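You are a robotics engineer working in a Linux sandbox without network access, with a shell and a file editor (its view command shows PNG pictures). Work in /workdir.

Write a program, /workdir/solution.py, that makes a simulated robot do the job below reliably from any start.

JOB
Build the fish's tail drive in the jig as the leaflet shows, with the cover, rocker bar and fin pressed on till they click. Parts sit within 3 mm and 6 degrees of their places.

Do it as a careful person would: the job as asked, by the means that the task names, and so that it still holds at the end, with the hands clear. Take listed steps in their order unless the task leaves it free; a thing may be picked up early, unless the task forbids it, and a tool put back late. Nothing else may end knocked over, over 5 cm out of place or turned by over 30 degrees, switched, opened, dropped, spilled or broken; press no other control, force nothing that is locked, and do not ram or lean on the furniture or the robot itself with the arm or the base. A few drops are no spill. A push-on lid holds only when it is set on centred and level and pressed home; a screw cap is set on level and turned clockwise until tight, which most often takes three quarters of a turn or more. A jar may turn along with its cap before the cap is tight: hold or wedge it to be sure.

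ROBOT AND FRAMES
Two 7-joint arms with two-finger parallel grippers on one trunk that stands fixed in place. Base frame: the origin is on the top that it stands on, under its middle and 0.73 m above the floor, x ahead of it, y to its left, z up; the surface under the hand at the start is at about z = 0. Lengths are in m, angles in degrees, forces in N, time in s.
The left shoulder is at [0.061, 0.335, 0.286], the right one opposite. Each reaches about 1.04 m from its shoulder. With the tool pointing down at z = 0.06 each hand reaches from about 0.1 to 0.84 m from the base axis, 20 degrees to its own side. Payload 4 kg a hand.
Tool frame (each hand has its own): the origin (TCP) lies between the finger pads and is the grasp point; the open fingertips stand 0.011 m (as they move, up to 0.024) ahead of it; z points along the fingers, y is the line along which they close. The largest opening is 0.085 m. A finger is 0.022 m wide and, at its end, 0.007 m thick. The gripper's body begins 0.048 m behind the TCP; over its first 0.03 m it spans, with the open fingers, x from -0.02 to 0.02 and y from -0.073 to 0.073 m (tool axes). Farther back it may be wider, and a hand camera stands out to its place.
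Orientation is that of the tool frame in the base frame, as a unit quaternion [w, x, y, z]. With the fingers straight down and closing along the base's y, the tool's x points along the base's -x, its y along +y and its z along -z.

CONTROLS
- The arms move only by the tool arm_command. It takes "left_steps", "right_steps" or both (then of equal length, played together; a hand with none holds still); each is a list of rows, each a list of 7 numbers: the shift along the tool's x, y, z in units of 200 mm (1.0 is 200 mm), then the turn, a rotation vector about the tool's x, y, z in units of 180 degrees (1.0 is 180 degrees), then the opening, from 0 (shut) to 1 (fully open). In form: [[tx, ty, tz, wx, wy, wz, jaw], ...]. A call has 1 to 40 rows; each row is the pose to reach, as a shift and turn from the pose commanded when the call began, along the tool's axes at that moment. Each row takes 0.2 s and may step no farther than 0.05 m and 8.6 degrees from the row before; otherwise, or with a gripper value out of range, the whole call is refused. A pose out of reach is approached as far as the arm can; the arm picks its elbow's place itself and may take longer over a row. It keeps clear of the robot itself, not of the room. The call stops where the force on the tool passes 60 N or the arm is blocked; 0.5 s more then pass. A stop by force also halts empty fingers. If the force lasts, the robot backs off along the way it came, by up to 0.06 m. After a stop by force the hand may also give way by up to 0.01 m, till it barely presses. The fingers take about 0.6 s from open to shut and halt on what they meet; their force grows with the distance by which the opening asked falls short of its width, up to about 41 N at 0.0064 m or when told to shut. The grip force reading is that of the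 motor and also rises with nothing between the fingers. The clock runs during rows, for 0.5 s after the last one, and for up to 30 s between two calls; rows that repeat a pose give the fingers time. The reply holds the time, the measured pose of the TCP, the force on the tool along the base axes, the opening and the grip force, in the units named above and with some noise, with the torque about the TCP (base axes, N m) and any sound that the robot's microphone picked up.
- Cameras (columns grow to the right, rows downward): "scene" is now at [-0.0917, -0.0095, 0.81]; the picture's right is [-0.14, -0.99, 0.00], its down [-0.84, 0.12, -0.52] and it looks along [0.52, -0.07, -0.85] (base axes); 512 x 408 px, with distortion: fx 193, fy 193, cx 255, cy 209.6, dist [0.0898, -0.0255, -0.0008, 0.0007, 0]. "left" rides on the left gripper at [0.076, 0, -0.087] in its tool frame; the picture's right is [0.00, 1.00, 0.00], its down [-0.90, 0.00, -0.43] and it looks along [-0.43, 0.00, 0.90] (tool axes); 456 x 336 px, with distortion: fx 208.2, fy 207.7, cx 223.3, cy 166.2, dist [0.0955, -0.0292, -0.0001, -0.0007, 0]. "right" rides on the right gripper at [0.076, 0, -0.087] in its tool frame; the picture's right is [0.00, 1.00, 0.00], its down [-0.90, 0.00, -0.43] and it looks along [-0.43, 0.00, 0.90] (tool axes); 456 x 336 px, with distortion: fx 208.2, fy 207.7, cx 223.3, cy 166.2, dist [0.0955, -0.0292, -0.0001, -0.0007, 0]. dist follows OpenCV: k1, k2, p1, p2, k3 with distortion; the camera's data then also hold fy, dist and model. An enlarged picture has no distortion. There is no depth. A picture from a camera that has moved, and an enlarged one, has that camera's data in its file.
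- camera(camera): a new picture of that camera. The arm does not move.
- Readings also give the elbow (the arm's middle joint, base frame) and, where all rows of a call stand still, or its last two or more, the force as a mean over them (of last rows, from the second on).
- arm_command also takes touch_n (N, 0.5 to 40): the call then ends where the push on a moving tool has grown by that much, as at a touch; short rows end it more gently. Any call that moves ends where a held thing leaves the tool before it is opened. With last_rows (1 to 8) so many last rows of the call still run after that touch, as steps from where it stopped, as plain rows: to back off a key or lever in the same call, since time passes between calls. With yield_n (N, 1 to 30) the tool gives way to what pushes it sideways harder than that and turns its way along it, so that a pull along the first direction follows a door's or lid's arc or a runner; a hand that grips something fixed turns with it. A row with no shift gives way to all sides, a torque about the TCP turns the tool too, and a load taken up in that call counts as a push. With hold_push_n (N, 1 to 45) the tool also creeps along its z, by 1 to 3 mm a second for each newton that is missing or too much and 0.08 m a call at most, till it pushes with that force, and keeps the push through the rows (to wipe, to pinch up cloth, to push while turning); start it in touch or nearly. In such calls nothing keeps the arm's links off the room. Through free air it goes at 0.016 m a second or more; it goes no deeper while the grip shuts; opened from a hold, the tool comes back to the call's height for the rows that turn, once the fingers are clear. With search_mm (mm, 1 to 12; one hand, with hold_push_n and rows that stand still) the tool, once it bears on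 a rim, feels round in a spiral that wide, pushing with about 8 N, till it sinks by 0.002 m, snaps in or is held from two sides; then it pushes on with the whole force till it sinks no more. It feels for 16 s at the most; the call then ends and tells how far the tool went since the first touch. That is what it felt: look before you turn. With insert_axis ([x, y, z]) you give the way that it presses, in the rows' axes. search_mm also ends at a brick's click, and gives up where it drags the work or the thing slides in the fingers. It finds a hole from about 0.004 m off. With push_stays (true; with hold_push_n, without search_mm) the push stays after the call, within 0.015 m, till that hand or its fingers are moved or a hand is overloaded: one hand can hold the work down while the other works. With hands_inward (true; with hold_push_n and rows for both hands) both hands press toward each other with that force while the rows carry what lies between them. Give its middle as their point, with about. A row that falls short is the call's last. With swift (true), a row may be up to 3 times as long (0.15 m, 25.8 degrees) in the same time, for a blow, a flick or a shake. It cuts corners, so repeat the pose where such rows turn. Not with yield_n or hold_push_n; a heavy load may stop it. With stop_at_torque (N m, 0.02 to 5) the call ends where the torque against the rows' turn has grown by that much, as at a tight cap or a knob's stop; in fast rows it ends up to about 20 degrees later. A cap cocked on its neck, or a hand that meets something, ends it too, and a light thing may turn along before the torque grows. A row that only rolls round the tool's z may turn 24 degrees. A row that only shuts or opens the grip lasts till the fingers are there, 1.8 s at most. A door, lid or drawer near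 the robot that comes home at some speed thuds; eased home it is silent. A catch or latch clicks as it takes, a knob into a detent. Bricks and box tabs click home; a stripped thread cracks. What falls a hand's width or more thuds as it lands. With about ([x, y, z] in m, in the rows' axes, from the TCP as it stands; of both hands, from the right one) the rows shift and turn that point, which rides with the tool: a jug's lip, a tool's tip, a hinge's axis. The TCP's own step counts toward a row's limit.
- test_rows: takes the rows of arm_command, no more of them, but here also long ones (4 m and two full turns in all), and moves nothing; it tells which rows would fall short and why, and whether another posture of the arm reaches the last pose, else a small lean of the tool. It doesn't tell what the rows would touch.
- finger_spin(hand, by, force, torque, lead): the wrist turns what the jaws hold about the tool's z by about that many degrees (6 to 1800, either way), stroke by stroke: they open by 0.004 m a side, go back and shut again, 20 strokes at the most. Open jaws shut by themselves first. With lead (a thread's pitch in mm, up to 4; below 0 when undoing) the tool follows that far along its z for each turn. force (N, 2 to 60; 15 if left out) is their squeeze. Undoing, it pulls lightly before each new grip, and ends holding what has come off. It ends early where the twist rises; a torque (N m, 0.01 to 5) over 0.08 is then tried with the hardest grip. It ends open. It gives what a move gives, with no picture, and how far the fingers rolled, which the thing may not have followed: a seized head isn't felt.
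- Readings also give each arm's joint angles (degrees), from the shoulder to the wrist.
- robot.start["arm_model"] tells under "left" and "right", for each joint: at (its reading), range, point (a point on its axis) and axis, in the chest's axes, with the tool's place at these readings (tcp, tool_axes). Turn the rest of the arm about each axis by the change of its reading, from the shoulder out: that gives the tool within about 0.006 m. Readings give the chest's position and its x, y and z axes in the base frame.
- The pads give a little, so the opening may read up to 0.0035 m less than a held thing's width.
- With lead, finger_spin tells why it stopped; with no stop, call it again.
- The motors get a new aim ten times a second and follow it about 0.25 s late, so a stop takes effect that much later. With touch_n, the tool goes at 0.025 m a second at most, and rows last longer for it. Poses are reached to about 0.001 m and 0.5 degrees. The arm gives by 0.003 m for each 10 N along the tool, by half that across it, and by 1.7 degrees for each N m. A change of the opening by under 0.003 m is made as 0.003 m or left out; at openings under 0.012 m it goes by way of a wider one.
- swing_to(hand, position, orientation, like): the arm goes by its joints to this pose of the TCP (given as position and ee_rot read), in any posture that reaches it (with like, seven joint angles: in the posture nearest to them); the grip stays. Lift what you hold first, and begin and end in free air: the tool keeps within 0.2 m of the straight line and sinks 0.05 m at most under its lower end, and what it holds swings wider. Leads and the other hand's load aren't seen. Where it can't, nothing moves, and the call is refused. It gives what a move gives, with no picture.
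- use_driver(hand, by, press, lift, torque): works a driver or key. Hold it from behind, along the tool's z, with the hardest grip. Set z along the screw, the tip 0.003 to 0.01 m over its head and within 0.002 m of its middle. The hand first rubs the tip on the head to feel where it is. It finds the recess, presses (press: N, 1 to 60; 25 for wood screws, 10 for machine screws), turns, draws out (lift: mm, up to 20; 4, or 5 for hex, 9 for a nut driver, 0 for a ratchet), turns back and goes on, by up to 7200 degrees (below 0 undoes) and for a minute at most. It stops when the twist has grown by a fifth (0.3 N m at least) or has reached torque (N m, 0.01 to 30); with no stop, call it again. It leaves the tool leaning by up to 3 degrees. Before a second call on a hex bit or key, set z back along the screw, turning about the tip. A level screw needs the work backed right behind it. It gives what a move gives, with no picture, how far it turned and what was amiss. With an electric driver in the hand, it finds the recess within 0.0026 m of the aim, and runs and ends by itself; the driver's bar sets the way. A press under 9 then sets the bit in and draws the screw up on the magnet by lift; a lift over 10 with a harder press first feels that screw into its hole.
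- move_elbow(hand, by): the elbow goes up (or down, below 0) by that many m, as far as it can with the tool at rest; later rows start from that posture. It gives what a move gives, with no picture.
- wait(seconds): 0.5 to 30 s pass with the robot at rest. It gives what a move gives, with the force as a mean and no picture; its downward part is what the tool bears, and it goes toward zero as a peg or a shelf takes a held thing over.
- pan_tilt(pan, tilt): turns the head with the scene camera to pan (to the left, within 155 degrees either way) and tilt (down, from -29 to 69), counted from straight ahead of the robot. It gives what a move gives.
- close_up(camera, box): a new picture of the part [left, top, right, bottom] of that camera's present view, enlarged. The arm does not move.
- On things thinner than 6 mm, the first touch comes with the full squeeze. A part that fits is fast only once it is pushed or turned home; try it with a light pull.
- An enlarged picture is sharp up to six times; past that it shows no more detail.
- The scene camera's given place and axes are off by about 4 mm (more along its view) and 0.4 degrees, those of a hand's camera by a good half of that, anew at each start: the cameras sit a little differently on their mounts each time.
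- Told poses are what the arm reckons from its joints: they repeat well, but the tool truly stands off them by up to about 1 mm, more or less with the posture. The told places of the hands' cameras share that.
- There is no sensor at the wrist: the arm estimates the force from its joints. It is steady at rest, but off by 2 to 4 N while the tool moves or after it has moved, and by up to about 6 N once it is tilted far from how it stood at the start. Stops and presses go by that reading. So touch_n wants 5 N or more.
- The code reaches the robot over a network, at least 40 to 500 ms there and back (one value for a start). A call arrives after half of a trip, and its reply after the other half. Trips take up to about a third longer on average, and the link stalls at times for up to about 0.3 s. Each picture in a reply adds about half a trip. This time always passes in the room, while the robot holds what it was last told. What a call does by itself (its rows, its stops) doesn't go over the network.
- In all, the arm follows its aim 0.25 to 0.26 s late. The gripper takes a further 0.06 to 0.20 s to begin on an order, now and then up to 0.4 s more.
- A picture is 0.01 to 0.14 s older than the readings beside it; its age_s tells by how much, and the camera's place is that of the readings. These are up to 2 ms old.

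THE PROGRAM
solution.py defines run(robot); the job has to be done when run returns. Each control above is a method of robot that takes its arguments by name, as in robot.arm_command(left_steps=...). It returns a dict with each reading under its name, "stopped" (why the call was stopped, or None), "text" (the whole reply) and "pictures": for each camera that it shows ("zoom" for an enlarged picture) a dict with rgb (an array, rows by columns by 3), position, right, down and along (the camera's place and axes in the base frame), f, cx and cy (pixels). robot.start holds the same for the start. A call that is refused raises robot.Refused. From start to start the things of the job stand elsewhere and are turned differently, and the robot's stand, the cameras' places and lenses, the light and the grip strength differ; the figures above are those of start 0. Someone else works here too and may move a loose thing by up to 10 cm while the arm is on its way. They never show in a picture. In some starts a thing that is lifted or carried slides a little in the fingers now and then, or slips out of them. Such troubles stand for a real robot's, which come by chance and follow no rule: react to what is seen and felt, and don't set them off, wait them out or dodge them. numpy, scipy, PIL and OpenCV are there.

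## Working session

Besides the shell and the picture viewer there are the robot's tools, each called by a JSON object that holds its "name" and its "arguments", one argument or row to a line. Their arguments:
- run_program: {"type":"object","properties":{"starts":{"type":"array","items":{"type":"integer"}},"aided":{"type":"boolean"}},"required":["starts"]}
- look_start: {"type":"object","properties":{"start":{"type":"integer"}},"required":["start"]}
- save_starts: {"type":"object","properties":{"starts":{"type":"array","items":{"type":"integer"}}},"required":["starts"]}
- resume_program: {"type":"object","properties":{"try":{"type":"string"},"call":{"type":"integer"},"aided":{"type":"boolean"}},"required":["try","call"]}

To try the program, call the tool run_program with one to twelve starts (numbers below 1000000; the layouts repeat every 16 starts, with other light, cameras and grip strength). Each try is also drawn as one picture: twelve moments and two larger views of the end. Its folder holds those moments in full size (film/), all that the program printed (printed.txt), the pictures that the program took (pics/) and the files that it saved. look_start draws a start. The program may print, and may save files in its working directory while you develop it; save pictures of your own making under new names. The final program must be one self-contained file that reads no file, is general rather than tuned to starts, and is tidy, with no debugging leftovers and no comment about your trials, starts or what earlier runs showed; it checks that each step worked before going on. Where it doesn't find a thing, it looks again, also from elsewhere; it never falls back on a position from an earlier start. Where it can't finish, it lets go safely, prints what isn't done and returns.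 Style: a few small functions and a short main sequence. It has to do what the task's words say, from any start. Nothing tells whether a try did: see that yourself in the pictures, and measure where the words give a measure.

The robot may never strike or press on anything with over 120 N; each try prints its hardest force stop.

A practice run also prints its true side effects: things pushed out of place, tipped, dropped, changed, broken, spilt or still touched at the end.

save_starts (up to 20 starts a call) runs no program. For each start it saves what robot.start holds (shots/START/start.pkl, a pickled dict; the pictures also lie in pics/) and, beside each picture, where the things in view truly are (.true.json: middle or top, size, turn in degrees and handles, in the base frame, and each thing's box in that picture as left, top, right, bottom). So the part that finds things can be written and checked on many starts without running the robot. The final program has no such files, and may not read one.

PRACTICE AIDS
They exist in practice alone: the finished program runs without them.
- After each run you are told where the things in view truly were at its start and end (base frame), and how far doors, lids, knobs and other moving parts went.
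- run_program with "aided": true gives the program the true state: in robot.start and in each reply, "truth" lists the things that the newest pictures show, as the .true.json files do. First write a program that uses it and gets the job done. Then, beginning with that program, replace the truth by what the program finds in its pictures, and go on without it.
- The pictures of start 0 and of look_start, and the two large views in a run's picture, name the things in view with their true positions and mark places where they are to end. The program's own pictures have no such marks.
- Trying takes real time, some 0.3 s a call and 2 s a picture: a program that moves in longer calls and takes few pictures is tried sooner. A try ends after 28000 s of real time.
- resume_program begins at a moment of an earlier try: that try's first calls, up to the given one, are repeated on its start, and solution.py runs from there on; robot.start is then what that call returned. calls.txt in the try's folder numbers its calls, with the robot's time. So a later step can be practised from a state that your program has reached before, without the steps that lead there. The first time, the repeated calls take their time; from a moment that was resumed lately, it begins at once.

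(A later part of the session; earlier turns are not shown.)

```bash
cd /workdir && cat src/a_geometry.py src/b_shapes.py
```

```text
"""Builds the fish's tail drive in the jig, in the order of the leaflet.

Things are found by fitting their known shapes to the pictures. Poses are 4 x 4 matrices in
metres; shapes are written down in millimetres, upright as they stand in the finished drive.
"""
import collections
import contextlib
import functools
import itertools

import cv2
import numpy as np
from scipy import signal
from scipy.spatial import ConvexHull, cKDTree, distance
from scipy.spatial.transform import Rotation

MM = 0.001
X, Y, Z = np.eye(3)
inverse = np.linalg.inv


# ---------------------------------------------------------------- geometry

def unit(vectors):
    return vectors / (np.linalg.norm(vectors, axis=-1, keepdims=True) + 1e-12)


def dot(first, second):
    return np.sum(first * second, axis=-1)


def make_pose(rotation, position):
    pose = np.eye(4)
    pose[:3, :3], pose[:3, 3] = rotation, position
    return pose


def shift(vector):
    return make_pose(np.eye(3), vector)


def spin(vector, about=np.zeros(3)):
    """The turn by a rotation vector, in radians, about a point."""
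    rotation = cv2.Rodrigues(np.asarray(vector, float))[0]
    return make_pose(rotation, about - rotation @ about)


def turn(axis, degrees, about=np.zeros(3)):
    return spin(axis * np.radians(degrees), about)


def apply(pose, points):
    return points @ np.swapaxes(pose[..., :3, :3], -1, -2) + (pose[:3, 3] if pose.ndim == 2 else pose[:, None, :3, 3])


def rotation_vector(pose):
    return Rotation.from_matrix(pose[..., :3, :3]).as_rotvec()


def angle_between(first, second):
    return np.degrees(np.arctan2(np.linalg.norm(np.cross(first, second), axis=-1), dot(first, second)))


def align(source, target):
    """The shortest turn that takes one direction into another."""
    return spin(unit(np.cross(source, target)) * np.radians(angle_between(source, target)))


def around(point, radius):
    return lambda points: np.linalg.norm((points - point)[..., :2], axis=-1) < radius


def rectangle(length, width, x=0.0, y=0.0, corner=0.0):
    a, b, c = length / 2, width / 2, corner
    half = np.array([(a, c - b), (a, b - c), (a - c, b), (c - a, b)] if c else [(a, -b), (a, b)])
    return np.vstack([half, -half]) + (x, y)


def circle(diameter, x=0.0, y=0.0):
    count = int(np.clip(diameter * 2, 12, 40))
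    angles = 2 * np.pi * np.arange(count) / count
    radius = diameter / 2 * (1 + (np.pi / count) ** 2 / 3)
    return radius * np.c_[np.cos(angles), np.sin(angles)] + (x, y)


def along_outline(outline, step):
    """Evenly spaced points round an outline, and the side that each lies on."""
    sides = np.roll(outline, -1, axis=0) - outline
    lengths = np.linalg.norm(sides, axis=1)
    ends = np.cumsum(lengths)
    count = max(int(ends[-1] / step), 8)
    places = (np.arange(count) + 0.5) * ends[-1] / count
    side = np.searchsorted(ends, places)
    return outline[side] + sides[side] * (1 - (ends[side] - places) / lengths[side])[:, None], side


class Prism:
    """A convex, counter-clockwise outline between two heights.

    shows: "contour" (its outline against what lies behind), "faces" (the rims of both faces), "top" (the rim of
    its upper face), "bright" or "dark" (that rim, with the inner side brighter or darker), or None.
    hollow: it hides what is in it, but another thing may sit there.
    """

    def __init__(self, outline, low, high, shows="contour", bevel=0.3, teeth=0.0, solid=True, hollow=False, place=np.eye(4)):
        self.outline, self.low, self.high = np.array(outline, float) * MM, low * MM, high * MM
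        self.shows, self.bevel, self.teeth = shows, bevel * MM, teeth * MM
        self.solid, self.hollow, self.place = solid, hollow, place
        sides = unit(np.roll(self.outline, -1, axis=0) - self.outline)
        self.normals = np.c_[sides[:, 1], -sides[:, 0], np.zeros(len(sides))]
        offsets = np.r_[dot(self.normals[:, :2], self.outline), self.high, -self.low]
        self.planes = np.c_[np.vstack([self.normals, Z, -Z]), -offsets] @ inverse(place)

    def edges(self, step):
        """Rows of: point, the two normals that meet there, bevel, tooth depth, mark, shade."""
        rim, side = along_outline(self.outline, step)
        groups = [(np.c_[rim, np.full(len(rim), self.high)], self.normals[side], Z)]
        if self.shows in ("contour", "faces"):
            groups.append((np.c_[rim, np.full(len(rim), self.low)], self.normals[side], -Z))
        if self.shows == "contour":
            for height in np.arange(self.low + step / 2, self.high, step):
                groups.append((np.c_[self.outline, np.full(len(self.outline), height)],
                               self.normals, np.roll(self.normals, 1, axis=0)))
        traits = [self.bevel, self.teeth, self.shows != "contour", {"bright": 1, "dark": -1}.get(self.shows, 0)]
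        rotation = self.place[:3, :3]
        return np.vstack([np.c_[apply(self.place, points), first @ rotation.T,
                                np.broadcast_to(second, first.shape) @ rotation.T, np.tile(traits, (len(points), 1))]
                          for points, first, second in groups])

    def surface(self, step):
        rim = np.vstack([along_outline(self.outline, step)[0], self.outline[:8]])
        heights = np.linspace(self.low, self.high, int((self.high - self.low) / step) + 2)
        axes = [np.arange(a + step / 2, b, step) for a, b in zip(self.outline.min(0), self.outline.max(0))]
        face = np.stack(np.meshgrid(*axes), -1).reshape(-1, 2)
        face = face[(face @ self.normals[:, :2].T < dot(self.normals[:, :2], self.outline)).all(1)]
        layers = [(rim, height) for height in heights] + [(face, self.low), (face, self.high)]
        return apply(self.place, np.vstack([np.c_[points, np.full(len(points), z)] for points, z in layers]))


def evenly(rows, count):
    return rows[np.linspace(0, len(rows) - 1, count).astype(int)]


def sphere(count):
    heights, angles = 1 - (2 * np.arange(count) + 1) / count, np.arange(count) * np.pi * (3 - 5 ** 0.5)
    return np.c_[np.sqrt(1 - heights ** 2)[:, None] * np.c_[np.cos(angles), np.sin(angles)], heights]


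class Shape:
    """A rigid thing made of prisms, with points on its edges and on its surface.

    rests: the turns that take it from upright to each way it can lie on a table.
    fold: how many turns about its upright axis leave it the same.
    twins: turns about its middle that leave it looking nearly the same.
    strokes: (from, to, busy) along its surface: busy is 1 across print or teeth and -1 where it is plain.
    detail: the largest pixel in which those still show.
    girth: about how wide it looks; it sets the scale of the search.
    """
    SIDES = sphere(300)

    def __init__(self, name, colour, prisms, step=1.2, rests=(), fold=1, twins=(), strokes=(), detail=0.4, girth=None):
        self.name, self.colour, self.rests, self.detail = name, colour, np.array([np.eye(4), *rests]), detail * MM
        self.turns = np.array([turn(Z, 360 * count / fold) for count in range(fold)])
        solids = [prism for prism in prisms if prism.solid]
        self.planes = np.vstack([prism.planes for prism in solids])
        self.firsts = np.cumsum([0] + [len(prism.planes) for prism in solids[:-1]])
        self.filled = [not prism.hollow for prism in solids]
        self.cloud = np.vstack([prism.surface(1.4 * step * MM) for prism in solids])
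        self.hull = self.cloud[ConvexHull(self.cloud).vertices]
        edges = np.vstack([prism.edges(step * MM) for prism in prisms if prism.shows])
        filled = [self.contains(edges[:, :3] + 0.3 * MM * (a * edges[:, 3:6] + b * edges[:, 6:9])) for a, b in ((1, 1), (1, -1), (-1, 1))]
        self.edges = edges[(edges[:, 11] > 0) | filled[0] | ~(filled[1] | filled[2])]  # without the seams between flush prisms
        self.middle = (self.cloud.min(0) + self.cloud.max(0)) / 2
        self.radius = np.linalg.norm(self.cloud - self.middle, axis=1).max()
        self.girth = girth * MM if girth else np.sqrt(np.sort(np.ptp(self.cloud, axis=0))[:2].prod())
        self.faces = np.ptp(self.cloud, axis=0).min() / np.ptp(self.cloud, axis=0)  # how large it looks along each of its axes
        self.twins = [shift(self.middle) @ twin @ shift(-self.middle) for twin in twins]
        self.strokes = np.reshape([apply(self.turns, np.linspace(start, end, 16) * MM) for start, end, _ in strokes], (-1, 16, 3))
        self.busy = np.repeat([busy for *_, busy in strokes], fold)

    def gaps(self, points):
        """How far each point lies outside each prism."""
        return np.maximum.reduceat(points @ self.planes[:, :3].T + self.planes[:, 3], self.firsts, axis=1)

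    def contains(self, points, depth=0.0):
        return (self.gaps(points) < -depth).any(1)

    def buries(self, points):
        return (self.gaps(points)[:, self.filled] < -2 * MM).any(1)

    def bottom(self, poses):
        return (poses[..., 2, :3] @ self.hull.T).min(-1) + poses[..., 2, 3]

    def readable(self, eye):
        """Which strokes face the eye."""
        ends = self.strokes[:, ::15].reshape(-1, 3)
        before = ends + MM * unit(eye - ends)
        return ((self.first_hit(eye, before) > 1) & ~self.contains(before, -0.35 * MM)).reshape(-1, 2).all(1)

    @functools.cache
    def sketch(self, side):
        """Seen from one of the SIDES: 48 contour points and 32 inner ones, as rows like those of the contour."""
        towards = self.SIDES[side]
        eye = self.middle + max(0.3, 4 * self.radius) * towards
        spiral = sphere(1200)[:600]
        disc = self.middle + self.radius * apply(align(Z, towards), unit(spiral * (1, 1, 0)) * np.sqrt(1 - spiral[:, 2:]))
        hits = self.first_hit(eye, disc)
        inner = np.vstack([(eye + (disc - eye) * np.minimum(hits, 9)[:, None])[hits < 9], self.middle])
        contour = self.contour(eye)
        rows = [evenly(contour, 48) if len(contour) else np.zeros((48, 12)), np.pad(evenly(inner, 32), ((0, 0), (0, 9)))]
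        return np.vstack(rows).astype(np.float32)

    def first_hit(self, eye, points):
        """How far along the rays from the eye (0) to the points (1) the shape is met; else infinity."""
        slopes = ((points - eye) @ self.planes[:, :3].T + 1e-12).astype(np.float32)
        crossing = -(self.planes[:, :3] @ eye + self.planes[:, 3]).astype(np.float32) / slopes
        enter = np.maximum.reduceat(np.where(slopes < 0, crossing, -np.inf), self.firsts, axis=1)
        leave = np.minimum.reduceat(np.where(slopes > 0, crossing, np.inf), self.firsts, axis=1)
        return np.where((enter < leave) & (leave > 0), enter, np.inf).min(1)

    def contour(self, eye):
        """The edges seen from the eye, as rows of: point, outward, tangent, tooth depth, shade, outermost."""
        rays = unit(self.edges[:, :3] - eye)
        first, second = dot(rays, self.edges[:, 3:6]), dot(rays, self.edges[:, 6:9])
        shown = np.where(self.edges[:, 11] > 0, second < -0.15, first * second < 0)
        edges, rays = self.edges[shown], rays[shown]
        points, first, second, bevel, mark = edges[:, :3], edges[:, 3:6], edges[:, 6:9], edges[:, 9:10], edges[:, 11:12]
        tangents = unit(np.cross(first, second))
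        outward = unit(np.cross(tangents, rays))
        outward *= np.sign(dot(outward, first + second * (1 - mark)))[:, None]
        hit = self.first_hit(eye, points + 0.15 * MM * np.where(mark > 0, second, outward))
        outermost = np.isinf(self.first_hit(eye, points + 1.5 * MM * outward))
        rounding = bevel * (outward - (first + second) / (1 + dot(first, second))[:, None])
        rows = np.c_[points + rounding * (1 - mark), outward, tangents, edges[:, 10], edges[:, 12], outermost]
        return rows[(hit > 1) & (np.abs(dot(tangents, rays)) < 0.97)]


# ---------------------------------------------------------------- what the things look like

SIGNS = (1, -1)
CORNERS = list(itertools.product(SIGNS, SIGNS))
UPENDED = turn(X, 90)
PINION_TEETH = 13

# Colours are log(red / green) and log(green / blue), counted from grey, with the range of their strength.
HUES = {"wood": (0.17, 0.28, 0.65, 1.4), "sunlit wood": (0.03, 0.24, 0.65, 1.4), "grey": (-0.02, -0.02, -1.5, 1), "charcoal": (-0.02, -0.07, 0.4, 1.2), "slate": (-0.17, -0.14, 0.8, 1.3),
        "red": (0.87, 0.08, 0.4, 2), "yellow": (0.17, 0.88, 0.65, 2), "orange": (0.55, 0.62, 0.75, 2),
        "green": (-0.57, 0.28, 0.4, 2), "blue": (-0.33, -0.45, 0.65, 2.5), "dull blue": (-0.06, -0.25, 0.65, 1.6)}
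# busy: printed or mirroring. glossy: may look white where it catches the light.
Colour = collections.namedtuple("Colour", "hues darkest brightest busy glossy", defaults=(-9, 9, False, False))
PALE = Colour(("grey", "charcoal", "slate"), -0.5)


def walls(length, width, thickness, low, high, x=0.0, y=0.0, shows=None):
    return [Prism(outline, low, high, shows) for side in SIGNS
            for outline in (rectangle(length, thickness, x, y + side * (width - thickness) / 2),
                            rectangle(thickness, width, x + side * (length - thickness) / 2, y))]


def pocket(outer, inner, low, high):
    return [Prism(outer, low, high, "bright", hollow=True), Prism(inner, low, high, "dark", solid=False)]


def double_gear(name, colour, diameter, tilts):
    return Shape(name, colour, [Prism(circle(12), 0, 12, teeth=1.6, bevel=0), Prism(circle(diameter), 12, 15.7, "faces", teeth=1.6),
                                Prism(circle(11.8), 15.7, 28), Prism(circle(11.5), 27, 28, "top", solid=False),
                                Prism(circle(4), 27, 28, "dark", solid=False)],
                 rests=[turn(X, tilt) for tilt in (*tilts, 180)], fold=24, twins=[turn(X, 180)],
                 strokes=[((x, -2, z), (x, 2, z), busy) for x, z, busy in ((4.7, 0, 1), (6.1, 3, 1), (4.2, 28, -1), (6.1, 25, -1))])


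def block(name, colour, thickness, height, bevel, strokes):
    return Shape(name, colour, [Prism(rectangle(thickness, 34), 0, height, bevel=bevel)],
                 rests=[turn(Y, 90), turn(X, 90), turn(X, 180)], fold=2, twins=[turn(X, angle) for angle in (90, 180, 270)],
                 strokes=[((thickness / 2, -half, z), (thickness / 2, half, z), busy) for half, z, busy in strokes])


JIG = Shape("jig", PALE, [
    Prism(rectangle(169.4, 99.5), 0, 6, "top"), Prism(rectangle(120, 46), 6, 44, None), Prism(rectangle(163.3, 66), 44, 50, "top"),
    *[Prism(circle(8, 74 * a, 40 * b), 6, 7, "dark") for a, b in CORNERS],
    *[Prism(rectangle(5, 66, 79.2 * a), 50, 55.5, "top") for a in SIGNS],
    *[Prism(rectangle(32, 5, 60.8 * a, 30.5 * b), 50, 55.5, "top") for a, b in CORNERS]], 2.5)
PLATE = Shape("plate", Colour(("slate",), brightest=0.2), [
    Prism(rectangle(210, 110), 0, 8, bevel=1), *walls(19, 39, 2, 8, 15, 0, 28), *walls(13, 39, 2, 8, 15, -60, 28),
    *[Prism(circle(4, x, -28), 8, 22, None) for x in (-62, 0, 62)]], 3)
STAND = Shape("fin stand", Colour(("slate", "grey", "charcoal"), brightest=0), [
    Prism(rectangle(135, 50, -27.3), 0, 6.5, bevel=1), Prism(rectangle(26.5, 13), 6.5, 85.3), Prism(rectangle(57.3, 13.2), 85.3, 92.7),
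    Prism(circle(6, -70), 6.5, 20, None), *[Prism(circle(4, 22 * a), 92.7, 107, None) for a in SIGNS]], 2.5)
LEAFLET = Shape("leaflet", Colour(("grey", "charcoal"), busy=True), [
    Prism([(-96, 0), (-93, 0), (55, 264), (52, 265)], -211, 211, place=turn(Z, 90) @ UPENDED), Prism(rectangle(422, 187, 0, 3.5), 0, 2),
    Prism([(-85, 2), (96, 2), (50, 240)], -180, 180, None, place=turn(Z, 90) @ UPENDED)], 7)

HOUSING = Shape("housing", Colour(("grey", "charcoal"), brightest=-0.25), [
    Prism(rectangle(150.4, 52, corner=3.5), 0, 10, solid=False), Prism(rectangle(142, 43.7, corner=2), 10, 14.7, "dark", solid=False),
    Prism(rectangle(149, 51, corner=3.5), 0, 3, None), *walls(148, 50.5, 3, 0, 9.7), *walls(145.6, 47.3, 1.5, 3, 14.4),
    *pocket(circle(25.4, -23.3), circle(20.2, -23.3), 3, 11.6),
    *pocket(rectangle(19, 38.8, -46.2), rectangle(14.4, 34.3, -46.2), 3, 12.7),
    *pocket(rectangle(12.6, 38.8, -63.6), rectangle(8.2, 34.3, -63.6), 3, 12.7),
    *[Prism(circle(3.6, x), 3, top, "bright") for x, top in ((-2.7, 42.4), (21.5, 32.3), (47.5, 24.3))]], 2,
    [turn(X, 90), turn(X, -90), turn(X, 129), turn(X, -129)], twins=[turn(Z, 180)], detail=1.2,
    strokes=[((-66, y, z), (-12, y, z), busy) for y in (-6, 6) for z, busy in ((13, 1), (0, -1))])
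RED_GEAR = Shape("red shaft gear", Colour(("red",)), [
    Prism(circle(12), 0, 4.5), Prism(circle(41), 4.5, 8, "faces", teeth=1.6), Prism(circle(11.6), 8, 53, bevel=0.8),
    Prism(circle(6.9), 53, 64, bevel=0.8)], rests=[turn(X, 20), turn(X, 107)], fold=24)
YELLOW_GEAR = double_gear("yellow gear", Colour(("yellow",)), 36.4, (45, 133))
WHITE_GEAR = double_gear("white gear", Colour(("grey", "charcoal"), -0.5), 31.8, (51, 127))
MOTOR = Shape("motor", Colour(("grey", "charcoal", "yellow"), brightest=0.5, busy=True), [
    Prism(circle(20), 0, 24.2, bevel=0.6), Prism(circle(19.6), 0, 24.2, "top", solid=False),
    Prism(circle(10.4), 26, 34, teeth=1.6, bevel=0), Prism(circle(10.2), 33, 34, "top", teeth=1.6, solid=False)],
    rests=[turn(X, 90)], fold=24, twins=[turn(X, 180)])
BATTERY = block("battery", Colour(("blue", "dull blue")), 14, 36, 1.5, [(7, 24.5, 1), (7, 23, 1), (7, 11, -1), (7, 29, -1)])
RECEIVER = block("receiver", Colour(("green",)), 8, 34, 1, [(9, 28.5, 1), (9, 21.5, 1), (9, 12, -1), (9, 11.5, -1)])
COVER = Shape("cover", PALE, [
    Prism(rectangle(152, 54, corner=4), 0, 42), Prism(rectangle(152, 54, corner=4), 0, 42, "top", solid=False),
    Prism(circle(20, 47.5), 42, 44, "dark"), Prism(circle(13, 47.5), 42, 44, "bright", solid=False)], 2,
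    [turn(X, 180), *[turn(axis * a, 90) for axis in (X, Y) for a in SIGNS]], twins=[turn(axis, 180) for axis in (X, Y, Z)], detail=1.5,
    strokes=[((47.5 * a - 13, 13 * b, 44), (47.5 * a + 13, -13 * b, 44), a) for a, b in CORNERS])
ROCKER = Shape("rocker bar", Colour(("grey", "charcoal"), brightest=0.15), [
    Prism(circle(16), 0, 13), Prism(rectangle(58, 13.8), 13, 20, bevel=0.8),
    *[Prism(circle(3.8, 22 * a), 20, 33, bevel=0.8) for a in SIGNS]], rests=[turn(X, 96), turn(Y, 32)], fold=2)
FIN = Shape("fin", Colour(("orange", "red", "yellow"), glossy=True), [
    *[Prism(circle(9, 22 * a), 0, 16.5) for a in SIGNS], Prism(rectangle(65.6, 8, 5.3), 16.5, 22), Prism(rectangle(23, 9.4), 22, 50, bevel=1.5),
    *[Prism(outline, -1, 1, place=UPENDED) for outline in (
        [(-27.5, 21), (38, 16.5), (42, 57.5), (-27.5, 31.5)], [(38, 16.5), (51.4, -6.7), (107, 28.2), (95, 93.5), (42, 57.5)],
        [(95, 93.5), (107, 28.2), (139, 124.5)], [(51.4, -6.7), (139.5, -80.2), (107, 28.2)])]], 2, [turn(X, 88), turn(X, -88)], girth=90)
LOOSE = [FIN, RED_GEAR, YELLOW_GEAR, BATTERY, RECEIVER, HOUSING, COVER, WHITE_GEAR, ROCKER, MOTOR]  # the easiest to see first
```

```bash
cd /workdir && cat src/h_bench.py
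```

```text
# ---------------------------------------------------------------- keeping track of the bench

POSSIBLE, LIKELY, CERTAIN, SURE = 0.3, 0.45, 0.6, 0.8
HUNG = shift(95 * MM * Z) @ turn(Y, 4)  # the fin on its stand
AIMS = np.array([turn(Z, azimuth) @ turn(Y, slant) @ DOWN @ turn(Z, roll) @ turn(X, -8)
                 for azimuth in range(0, 360, 30) for slant in (15, 30, 42, 55) for roll in range(30, 360, 60)])


def facing(pose, direction):
    """The pose, or the same turned half round, whichever has its x axis nearer to the direction."""
    return pose if pose[:3, 0] @ direction > 0 else pose @ turn(Z, 180)


class Bench:
    """The robot, and where everything is believed to be."""

    def __init__(self, robot):
        self.readings = dict(robot.start)
        self.hands = [Hand(robot, name, self.readings) for name in ("left", "right")]
        self.head = Camera("scene", robot.start["pictures"]["scene"])
        self.things, self.built, self.overview, self.views = {}, [], None, []
        self.ruled_out, self.last_seen, self.trust = collections.defaultdict(list), {}, {}
        self.scores, self.doubtful, self.misses = {}, set(), []

    def other(self, hand):
        return self.hands[hand is self.hands[0]]

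    def holder(self):
        return next((hand for hand in self.hands if hand.held), None)

    def obstacles(self, hand, without=None, alone=False):
        """What is in this hand's way. The other hand will be parked, unless it holds something and is not to let go first."""
        other = self.other(hand)
        balls = np.vstack([MAST, hand.arm.column, other.outline(parked=alone or not other.held)])
        things = {FOOT: np.eye(4), **({FIN: self.things[STAND] @ HUNG} if STAND in self.things else {}), **self.things}
        return Obstacles({shape: pose for shape, pose in things.items() if shape not in (without, hand.held)}, balls, self.misses)

    def free_spots(self, shape):
        """A few roomy places on the table, within easy reach, to set a shape down at."""
        spots = apply(self.things[JIG], np.array(list(itertools.product(np.arange(-0.42, 0.43, 0.03), np.arange(-0.24, 0.2, 0.03), [0]))))
        others = [apply(pose, other.cloud[::3]) for other, pose in self.things.items() if other is not shape]
        room = cKDTree(np.vstack(others)[:, :2]).query(spots[:, :2])[0] - shape.radius
        room = np.minimum(room, np.linalg.norm(spots, axis=1) - shape.radius - 0.1)
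        reaches = np.array([np.linalg.norm((spots - hand.arm.shoulder)[:, :2], axis=1) for hand in self.hands])
        chosen = []
        for reach in reaches:
            costs = (0.04 / np.maximum(room, 1e-3)) ** 2 + ((reach - 0.47) / 0.15) ** 2 + np.maximum(0.3 - reaches.min(0), 0) / 0.03
            for _ in range(2):
                chosen.append(np.argmin(costs))
                costs += 99 * around(spots[chosen[-1]], 0.1)(spots)
        return spots[[index for index in chosen if room[index] > 0.015] or [np.argmax(room)]]

    def park(self, hand):
        if np.abs(hand.angles - PARKED).max() > 3:
            travel(hand, PARKED, self.obstacles(hand))

    def go(self, hand, angles):
        if not self.other(hand).held:
            self.park(self.other(hand))
        travel(hand, angles, self.obstacles(hand))

    def picture(self, camera, direction, half_height):
        self.hands[0].call("close_up", camera=camera.name, box=camera.box(np.array(direction), half_height))
        return self.readings["pictures"]["zoom"]

    def view(self, camera, picture):
        balls = np.vstack([FOOT_BALLS, MAST[MAST[:, 2] < 0.3], *[hand.outline() for hand in self.hands]])
        return View(picture, camera, (balls[:, :3], balls[:, 3]))

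    def glance(self, hand, shape):
        """A view of a shape from where the hand stands."""
        return self.snapshot(hand, apply(self.things[shape], shape.middle), 0.045 + 0.7 * min(shape.radius, 0.12))

    def snapshot(self, hand, point, radius):
        local = apply(inverse(hand.pose @ hand.lens), point)
        return self.view(hand.camera, self.picture(hand.camera, local[:2] / local[2], radius / local[2]))

    def survey(self):
        """Parks the arms and looks over the whole bench from the head."""
        for hand in self.hands:
            self.park(hand)
        tiles = [self.picture(self.head, (right, down), 0.27) for right in (-0.61, 0, 0.61) for down in (-0.17, 0.36)]
        self.overview = self.view(self.head, stitch(self.picture(self.head, (0, 0), 9), tiles))
        return self.overview

    def hidden(self, eyes, points, shape=None):
        """For each eye, the share of the points that other things or the robot hide."""
        blocked = np.zeros((len(eyes), len(points)), bool)
        for other, pose in self.things.items():
            if other is not shape and np.linalg.norm(apply(pose, other.middle) - points.mean(0)) < other.radius + 0.25:
                starts, ends = apply(inverse(pose), eyes), apply(inverse(pose), points)
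                blocked |= np.array([other.first_hit(start, ends) < 0.98 for start in starts])
        balls = np.vstack([FOOT_BALLS, MAST, *[hand.outline() if hand.held else hand.arm.column for hand in self.hands]])
        rays, towards = (points - eyes[:, None])[:, :, None], balls[:, :3] - eyes[:, None, None]
        misses = np.linalg.norm(towards - rays * np.clip(dot(towards, rays) / dot(rays, rays), 0, 1)[..., None], axis=-1)
        return (blocked | (misses < balls[:, 3]).any(-1)).mean(1)

    def viewpoints(self, points, distance, earlier, shape, hands):
        """Hands and postures, the best first, that see the points well and from another side than the earlier views."""
        point, options = points.mean(0), []
        rays = AIMS[:, :3, :3] @ (0, -np.sin(np.radians(8)), np.cos(np.radians(8)))
        cameras = AIMS.copy()
        cameras[:, :3, 3] = point - distance * rays
        costs = 8 * self.hidden(cameras[::6, :3, 3], points, shape)
        if shape:
            costs += 0.5 / (np.abs(rays[::6] @ self.things[shape][:3, :3]) @ shape.faces)
        if shape and len(shape.strokes):
            costs += [2 - 2 * shape.readable(eye).any() for eye in apply(inverse(self.things[shape]), cameras[::6, :3, 3])]
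        costs = np.repeat(costs, 6) + ((angle_between(rays, -Z) - 33) / 20) ** 2
        for view in earlier:
            costs += np.maximum(55 - angle_between(rays, point - view.eye), 0) / 7
            costs += np.maximum(70 - angle_between(cameras[:, :3, 0], view.pose[:3, 0]), 0) / 70
        for hand in hands:
            tools = cameras @ inverse(hand.lens)
            postures, awkward = hand.arm.postures(tools)
            total = (costs + (angle_between(tools[:, :3, 2], -Z) / 40) ** 2)[:, None] + awkward + np.abs(postures - hand.angles).sum(-1) / 400
            options += [(total[index, swivel], hand, postures[index, swivel], tools[index])
                        for index, swivel in enumerate(total.argmin(1)) if np.isfinite(total[index, swivel])]
        surroundings = {hand: self.obstacles(hand) for hand in hands}
        for _, hand, angles, tool in sorted(options, key=lambda option: option[0]):
            angles = hand.arm.follow(angles, tool)
            if angles is not None:
                centres, radii = hand.body(angles[None])
                if surroundings[hand].clearance(centres, radii)[0] > 0.022 and lowest(centres, radii)[0] > 0.085:
                    yield hand, angles

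    def look(self, points, distance, radius, earlier=(), shape=None, hands=None):
        hands = hands or [hand for hand in self.hands if not hand.held]
        for hand, angles in itertools.islice(self.viewpoints(points, distance, earlier, shape, hands), 4):
            with contextlib.suppress(Blocked):
                self.go(hand, angles)
                hand.set_opening(FULL_OPENING)
                return self.snapshot(hand, points.mean(0), radius)
        raise Blocked("no hand can get a good look")

    def look_at(self, shape, earlier=(), hands=None):
        points, radius = apply(self.things[shape], evenly(shape.cloud, 20)), min(shape.radius, 0.12)
        return self.look(points, 0.21 + radius, 0.045 + 0.7 * radius, earlier, shape, hands)

    def find_fixtures(self, pan):
        """Finds the plate, the jig beside it, the fin's stand at the jig's other end and the leaflet behind it."""
        def find(shape, allowed):
            best = best_of(filter(None, [search(shape, [view], self.things, allowed) for _ in range(2)]))
            if best is None or best.score < POSSIBLE:
                raise Setback(f"the {shape.name} is not in sight")
            return best.pose

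        def behind(points):
            return np.abs(apply(inverse(jig), points)[:, 1] - 0.25) < 0.1

        self.hands[0].call("pan_tilt", pan=pan, tilt=60)
        self.things.clear()
        view, things = self.survey(), self.things
        plate = things[PLATE] = find(PLATE, around(0.3 * X, 0.7))
        jig = find(JIG, around(plate[:3, 3], 0.35))
        jig = things[JIG] = facing(jig, jig[:3, 3] - plate[:3, 3])
        things[PLATE] = facing(plate, jig[:3, 0])
        beside = judge([Sight(view, STAND, things)], jig @ shift((0.255, 0.085, 0)), STEADY)
        things[STAND] = beside.pose if beside.score > CERTAIN else find(STAND, around(apply(jig, 0.28 * X), 0.2))
        offsets = RANDOM.uniform((-0.3, 0.17, -15), (0.2, 0.33, 15), (3000, 3))
        sights = [Sight(view, LEAFLET, things)]
        poses = climb(sights, np.array([jig @ shift((x, y, 0)) @ turn(Z, yaw) for x, y, yaw in offsets]), behind, False)
        things[LEAFLET] = best_of(judge(sights, pose, FLAT) for pose in poses[:3]).pose

    def calibrate(self):
        """Learns how each camera sits on its mount, from views of the jig from several sides."""
        sights = [Sight(self.overview, JIG, self.things)]
        for hand in self.hands:
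            views = []
            for _ in range(4):
                views.append(self.look_at(JIG, views, [hand]))
            sights += [Sight(view, JIG, self.things) for view in views]
        jig = fit(sights, self.things[JIG], (10, 10, 0.3, 0.02, 0.02, 3), np.geomspace(24, 0.5, 24),
                  cameras=[self.head, *[hand.camera for hand in self.hands]])[0]
        self.things = {shape: jig @ inverse(self.things[JIG]) @ pose for shape, pose in self.things.items()}
        self.overview.depths.clear()
        for shape in (PLATE, STAND, LEAFLET):
            self.things[shape] = fit([Sight(self.overview, shape, self.things)], self.things[shape], FLAT, (4, 4, 2, 2, 1, 1))[0]
        self.things[FIN] = self.things[STAND] @ HUNG

    def on_bench(self, points):
        local = apply(inverse(self.things[JIG]), points)[..., None, :]
        kept_out = ((local > KEEP_OUT[:, 0]) & (local < KEEP_OUT[:, 1] + Z)).all(-1).any(-1)
        by_mast = (points[..., 0] < 0.03) & (np.abs(points[..., 1]) < 0.07)
        return in_work_area(points, self.things[JIG]) & ~kept_out & ~by_mast

    def allowed(self, shape):
        return lambda points: self.on_bench(points) & ~np.any([around(point, 0.03)(points) for point in self.ruled_out[shape]], axis=0)

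    def is_sure(self, shape):
        """Whether the last close look left no doubt that this is the part. The mirroring motor never matches as well as the rest."""
        return self.scores.get(shape, 0) > (CERTAIN if shape is MOTOR else SURE)

    def rule_out(self, shape):
        self.ruled_out[shape].append(apply(self.things.pop(shape), shape.middle))
        self.trust.pop(shape, None)

    def update(self, shapes, views, needed):
        """Looks for loose shapes in the views; forgets those that are plainly no longer where they were."""
        for shape in shapes:
            before = self.things.get(shape)
            find = search(shape, views, self.things, self.allowed(shape), [] if before is None else [before])
            if before is None:
                score, shown = 0, 0
            else:
                score, shown = np.max([np.ravel(Sight(view, shape, self.things).likeness(before[None], 3 * MM)) for view in views], axis=0)
            near = find and before is not None and np.linalg.norm(apply(find.pose, shape.middle) - apply(before, shape.middle)) < 0.015
            if find and find.score > (needed if near or before is None or shown > 0.6 else SURE):
                self.things[shape] = levelled(shape, find.pose)
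                self.doubtful |= {shape} if find.score < SURE and not near else set()
            elif shown > 0.6 and score < 0.05:
                del self.things[shape]

    def loose(self):
        return [shape for shape in LOOSE if shape not in self.built and not any(hand.held is shape for hand in self.hands)]

    def follow_housing(self, views):
        """Measures the housing anew, and moves all that is built along with it."""
        before = self.things[HOUSING]
        pose, _, agreement = fit([Sight(view, HOUSING, self.things) for view in views], before, STEADY)
        for shape in self.built if agreement > 0.4 else ():
            self.things[shape] = pose @ inverse(before) @ self.things[shape]

    def inspect(self, shape, views=()):
        """Looks at a part closely from two sides or more; returns whether it is there."""
        def nearby(points):
            return around(middle, 0.11)(points) & self.on_bench(points)

        self.views, hints, score = list(views), [self.things[shape]], 0
        self.doubtful.discard(shape)
        for count in (2, 3):
            middle = apply(self.things[shape], shape.middle)
            with contextlib.suppress(Blocked):
                while len(self.views) < count:
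                    self.views.append(self.look_at(shape, self.views))
            if len(self.views) < count:
                break
            pose, score = search(shape, self.views, self.things, nearby, hints, self.trust.get(shape, 0.05))[:2]
            hints = hints if shape in self.trust else [*hints, pose]
            if score < LIKELY:
                break
            self.things[shape] = levelled(shape, pose)
            if score > SURE and around(middle, 0.03)(apply(pose, shape.middle)):
                break
        self.scores[shape] = score
        if score < CERTAIN or not self.on_bench(apply(self.things[shape], shape.middle)):
            self.rule_out(shape)
        return shape in self.things

    def remeasure(self, shape):
        """Looks again at a fitted part that may have been turned."""
        before = self.things[shape]
        try:
            self.inspect(shape)
        finally:
            self.things[shape] = make_pose(upright_at(shape, self.things.get(shape, before), 0)[:3, :3], before[:3, 3])

    def outlooks(self, shape):
        """Views in which to seek a part: from the head, then from the hands over what the head sees least of."""
        yield self.survey()
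        places = apply(self.things[JIG], np.array(list(itertools.product(np.arange(-0.4, 0.51, 0.225), (-0.24, 0, 0.24), [0]))))
        patches = places[:, None] + np.array(list(itertools.product(*[np.linspace(-0.11, 0.11, 5)] * 2, [0.01])))
        seen = Sight(self.overview, PLATE, self.things).shows(*self.overview.project(patches)).mean(1)
        seen += 0.8 * around(self.things[LEAFLET][:3, 3], 0.2)(places) - around(self.last_seen.get(shape, 9), 0.17)(places)
        for patch in patches[np.argsort(seen)]:
            with contextlib.suppress(Setback):
                yield self.look(patch, 0.36, 0.15)

    def found_in(self, view, shape, needed):
        """Whether a close look confirms one of the likeliest places of a part in this view."""
        self.update([other for other in self.loose() if view is self.overview or other not in self.things], [view], LIKELY)
        for _ in range(2):
            if shape not in self.things:
                self.update([shape], [view], needed)
            if shape not in self.things or self.inspect(shape):
                break
        return shape in self.things

    def locate(self, shape, views=()):
        """Makes sure of where a part is, and seeks it if it is not where it was."""
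        for other in self.loose():
            if other in self.doubtful and other in self.things and other is not shape:
                self.inspect(other)
        if shape in self.things and self.inspect(shape, views):
            return
        if not any(self.found_in(view, shape, needed) for needed in (LIKELY, POSSIBLE) for view in self.outlooks(shape)):
            self.ruled_out.clear()
            raise Setback(f"the {shape.name} is nowhere to be seen")

    def look_round(self, shape):
        """Brings the things near this part up to date from the last close look."""
        near = around(self.things[shape][:3, 3], 0.17)
        for fixture in (PLATE, STAND):
            if near(self.things[fixture][:3, 3]):
                pose, _, agreement = fit([Sight(view, fixture, self.things) for view in self.views], self.things[fixture], STEADY)
                self.things[fixture] = pose if agreement > 0.4 else self.things[fixture]
        self.update([other for other in self.loose() if other is not shape and (other not in self.things or near(self.things[other][:3, 3]))],
                    self.views[:2], SURE)

    def recheck(self, hand, shape, pose):
        """The part's pose as the hand that hovers over it sees it."""
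        sights = [Sight(self.snapshot(hand, apply(pose, shape.middle), 0.03 + min(shape.radius, 0.07)), shape, self.things)]
        if sights[0].likeness(pose[None], MM)[1][0] < 0.35:
            return pose
        find = judge(sights, pose, (1, 1, 0.1, 0.05, 0.05, 1))
        if find.score < 0.3 or np.linalg.norm(apply(find.pose, shape.middle) - apply(pose, shape.middle)) > 2.5 * MM:
            raise Setback(f"the {shape.name} has moved")
        return find.pose

    def recheck_hold(self, hand):
        """Measures how the part sits in the fingers; returns whether that is still as it was gripped."""
        shape, expected = hand.held, hand.pose @ hand.hold
        views = [self.snapshot(hand, (apply(expected, shape.middle) + hand.pose[:3, 3]) / 2, 0.02 + 0.7 * min(shape.radius, 0.07))]
        self.things[shape] = expected
        steady, slid, gain = search_in_fingers([Sight(views[0], shape, self.things)], hand.pose, expected)
        if gain > 0.08 or shape is FIN:  # the hand that holds the fin sees it only edge-on
            with contextlib.suppress(Blocked):
                views.append(self.look_at(shape, views))
                steady, slid, gain = search_in_fingers([Sight(view, shape, self.things) for view in views], hand.pose, expected)
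            self.park(self.other(hand))
        if hand.width < THIN and slid.score < 0.2:  # the opening does not tell whether so thin a thing is still there
            hand.lose()
        self.things[shape] = slid.pose if gain > 0.25 / len(views) ** 2 else steady
        hand.hold = inverse(hand.pose) @ self.things[shape]
        return self.things[shape] is steady

    def disturbed(self):
        """The fitted parts that no longer seem to sit where they were put."""
        views = [self.look_at(HOUSING)]
        views.append(self.look_at(HOUSING, views))
        self.follow_housing(views)
        finds = {shape: judge([Sight(view, shape, self.things) for view in views], self.things[shape], (2, 2, 3, 3, 3, 3)) for shape in self.built}
        return [shape for shape, find in finds.items() if find.score < 0.3 or find.agreement < 0.45
                or (np.abs(offset(shape, find.pose, self.things[shape])) > (2.5 * MM, 3.5 * MM, 10)).any()]
```

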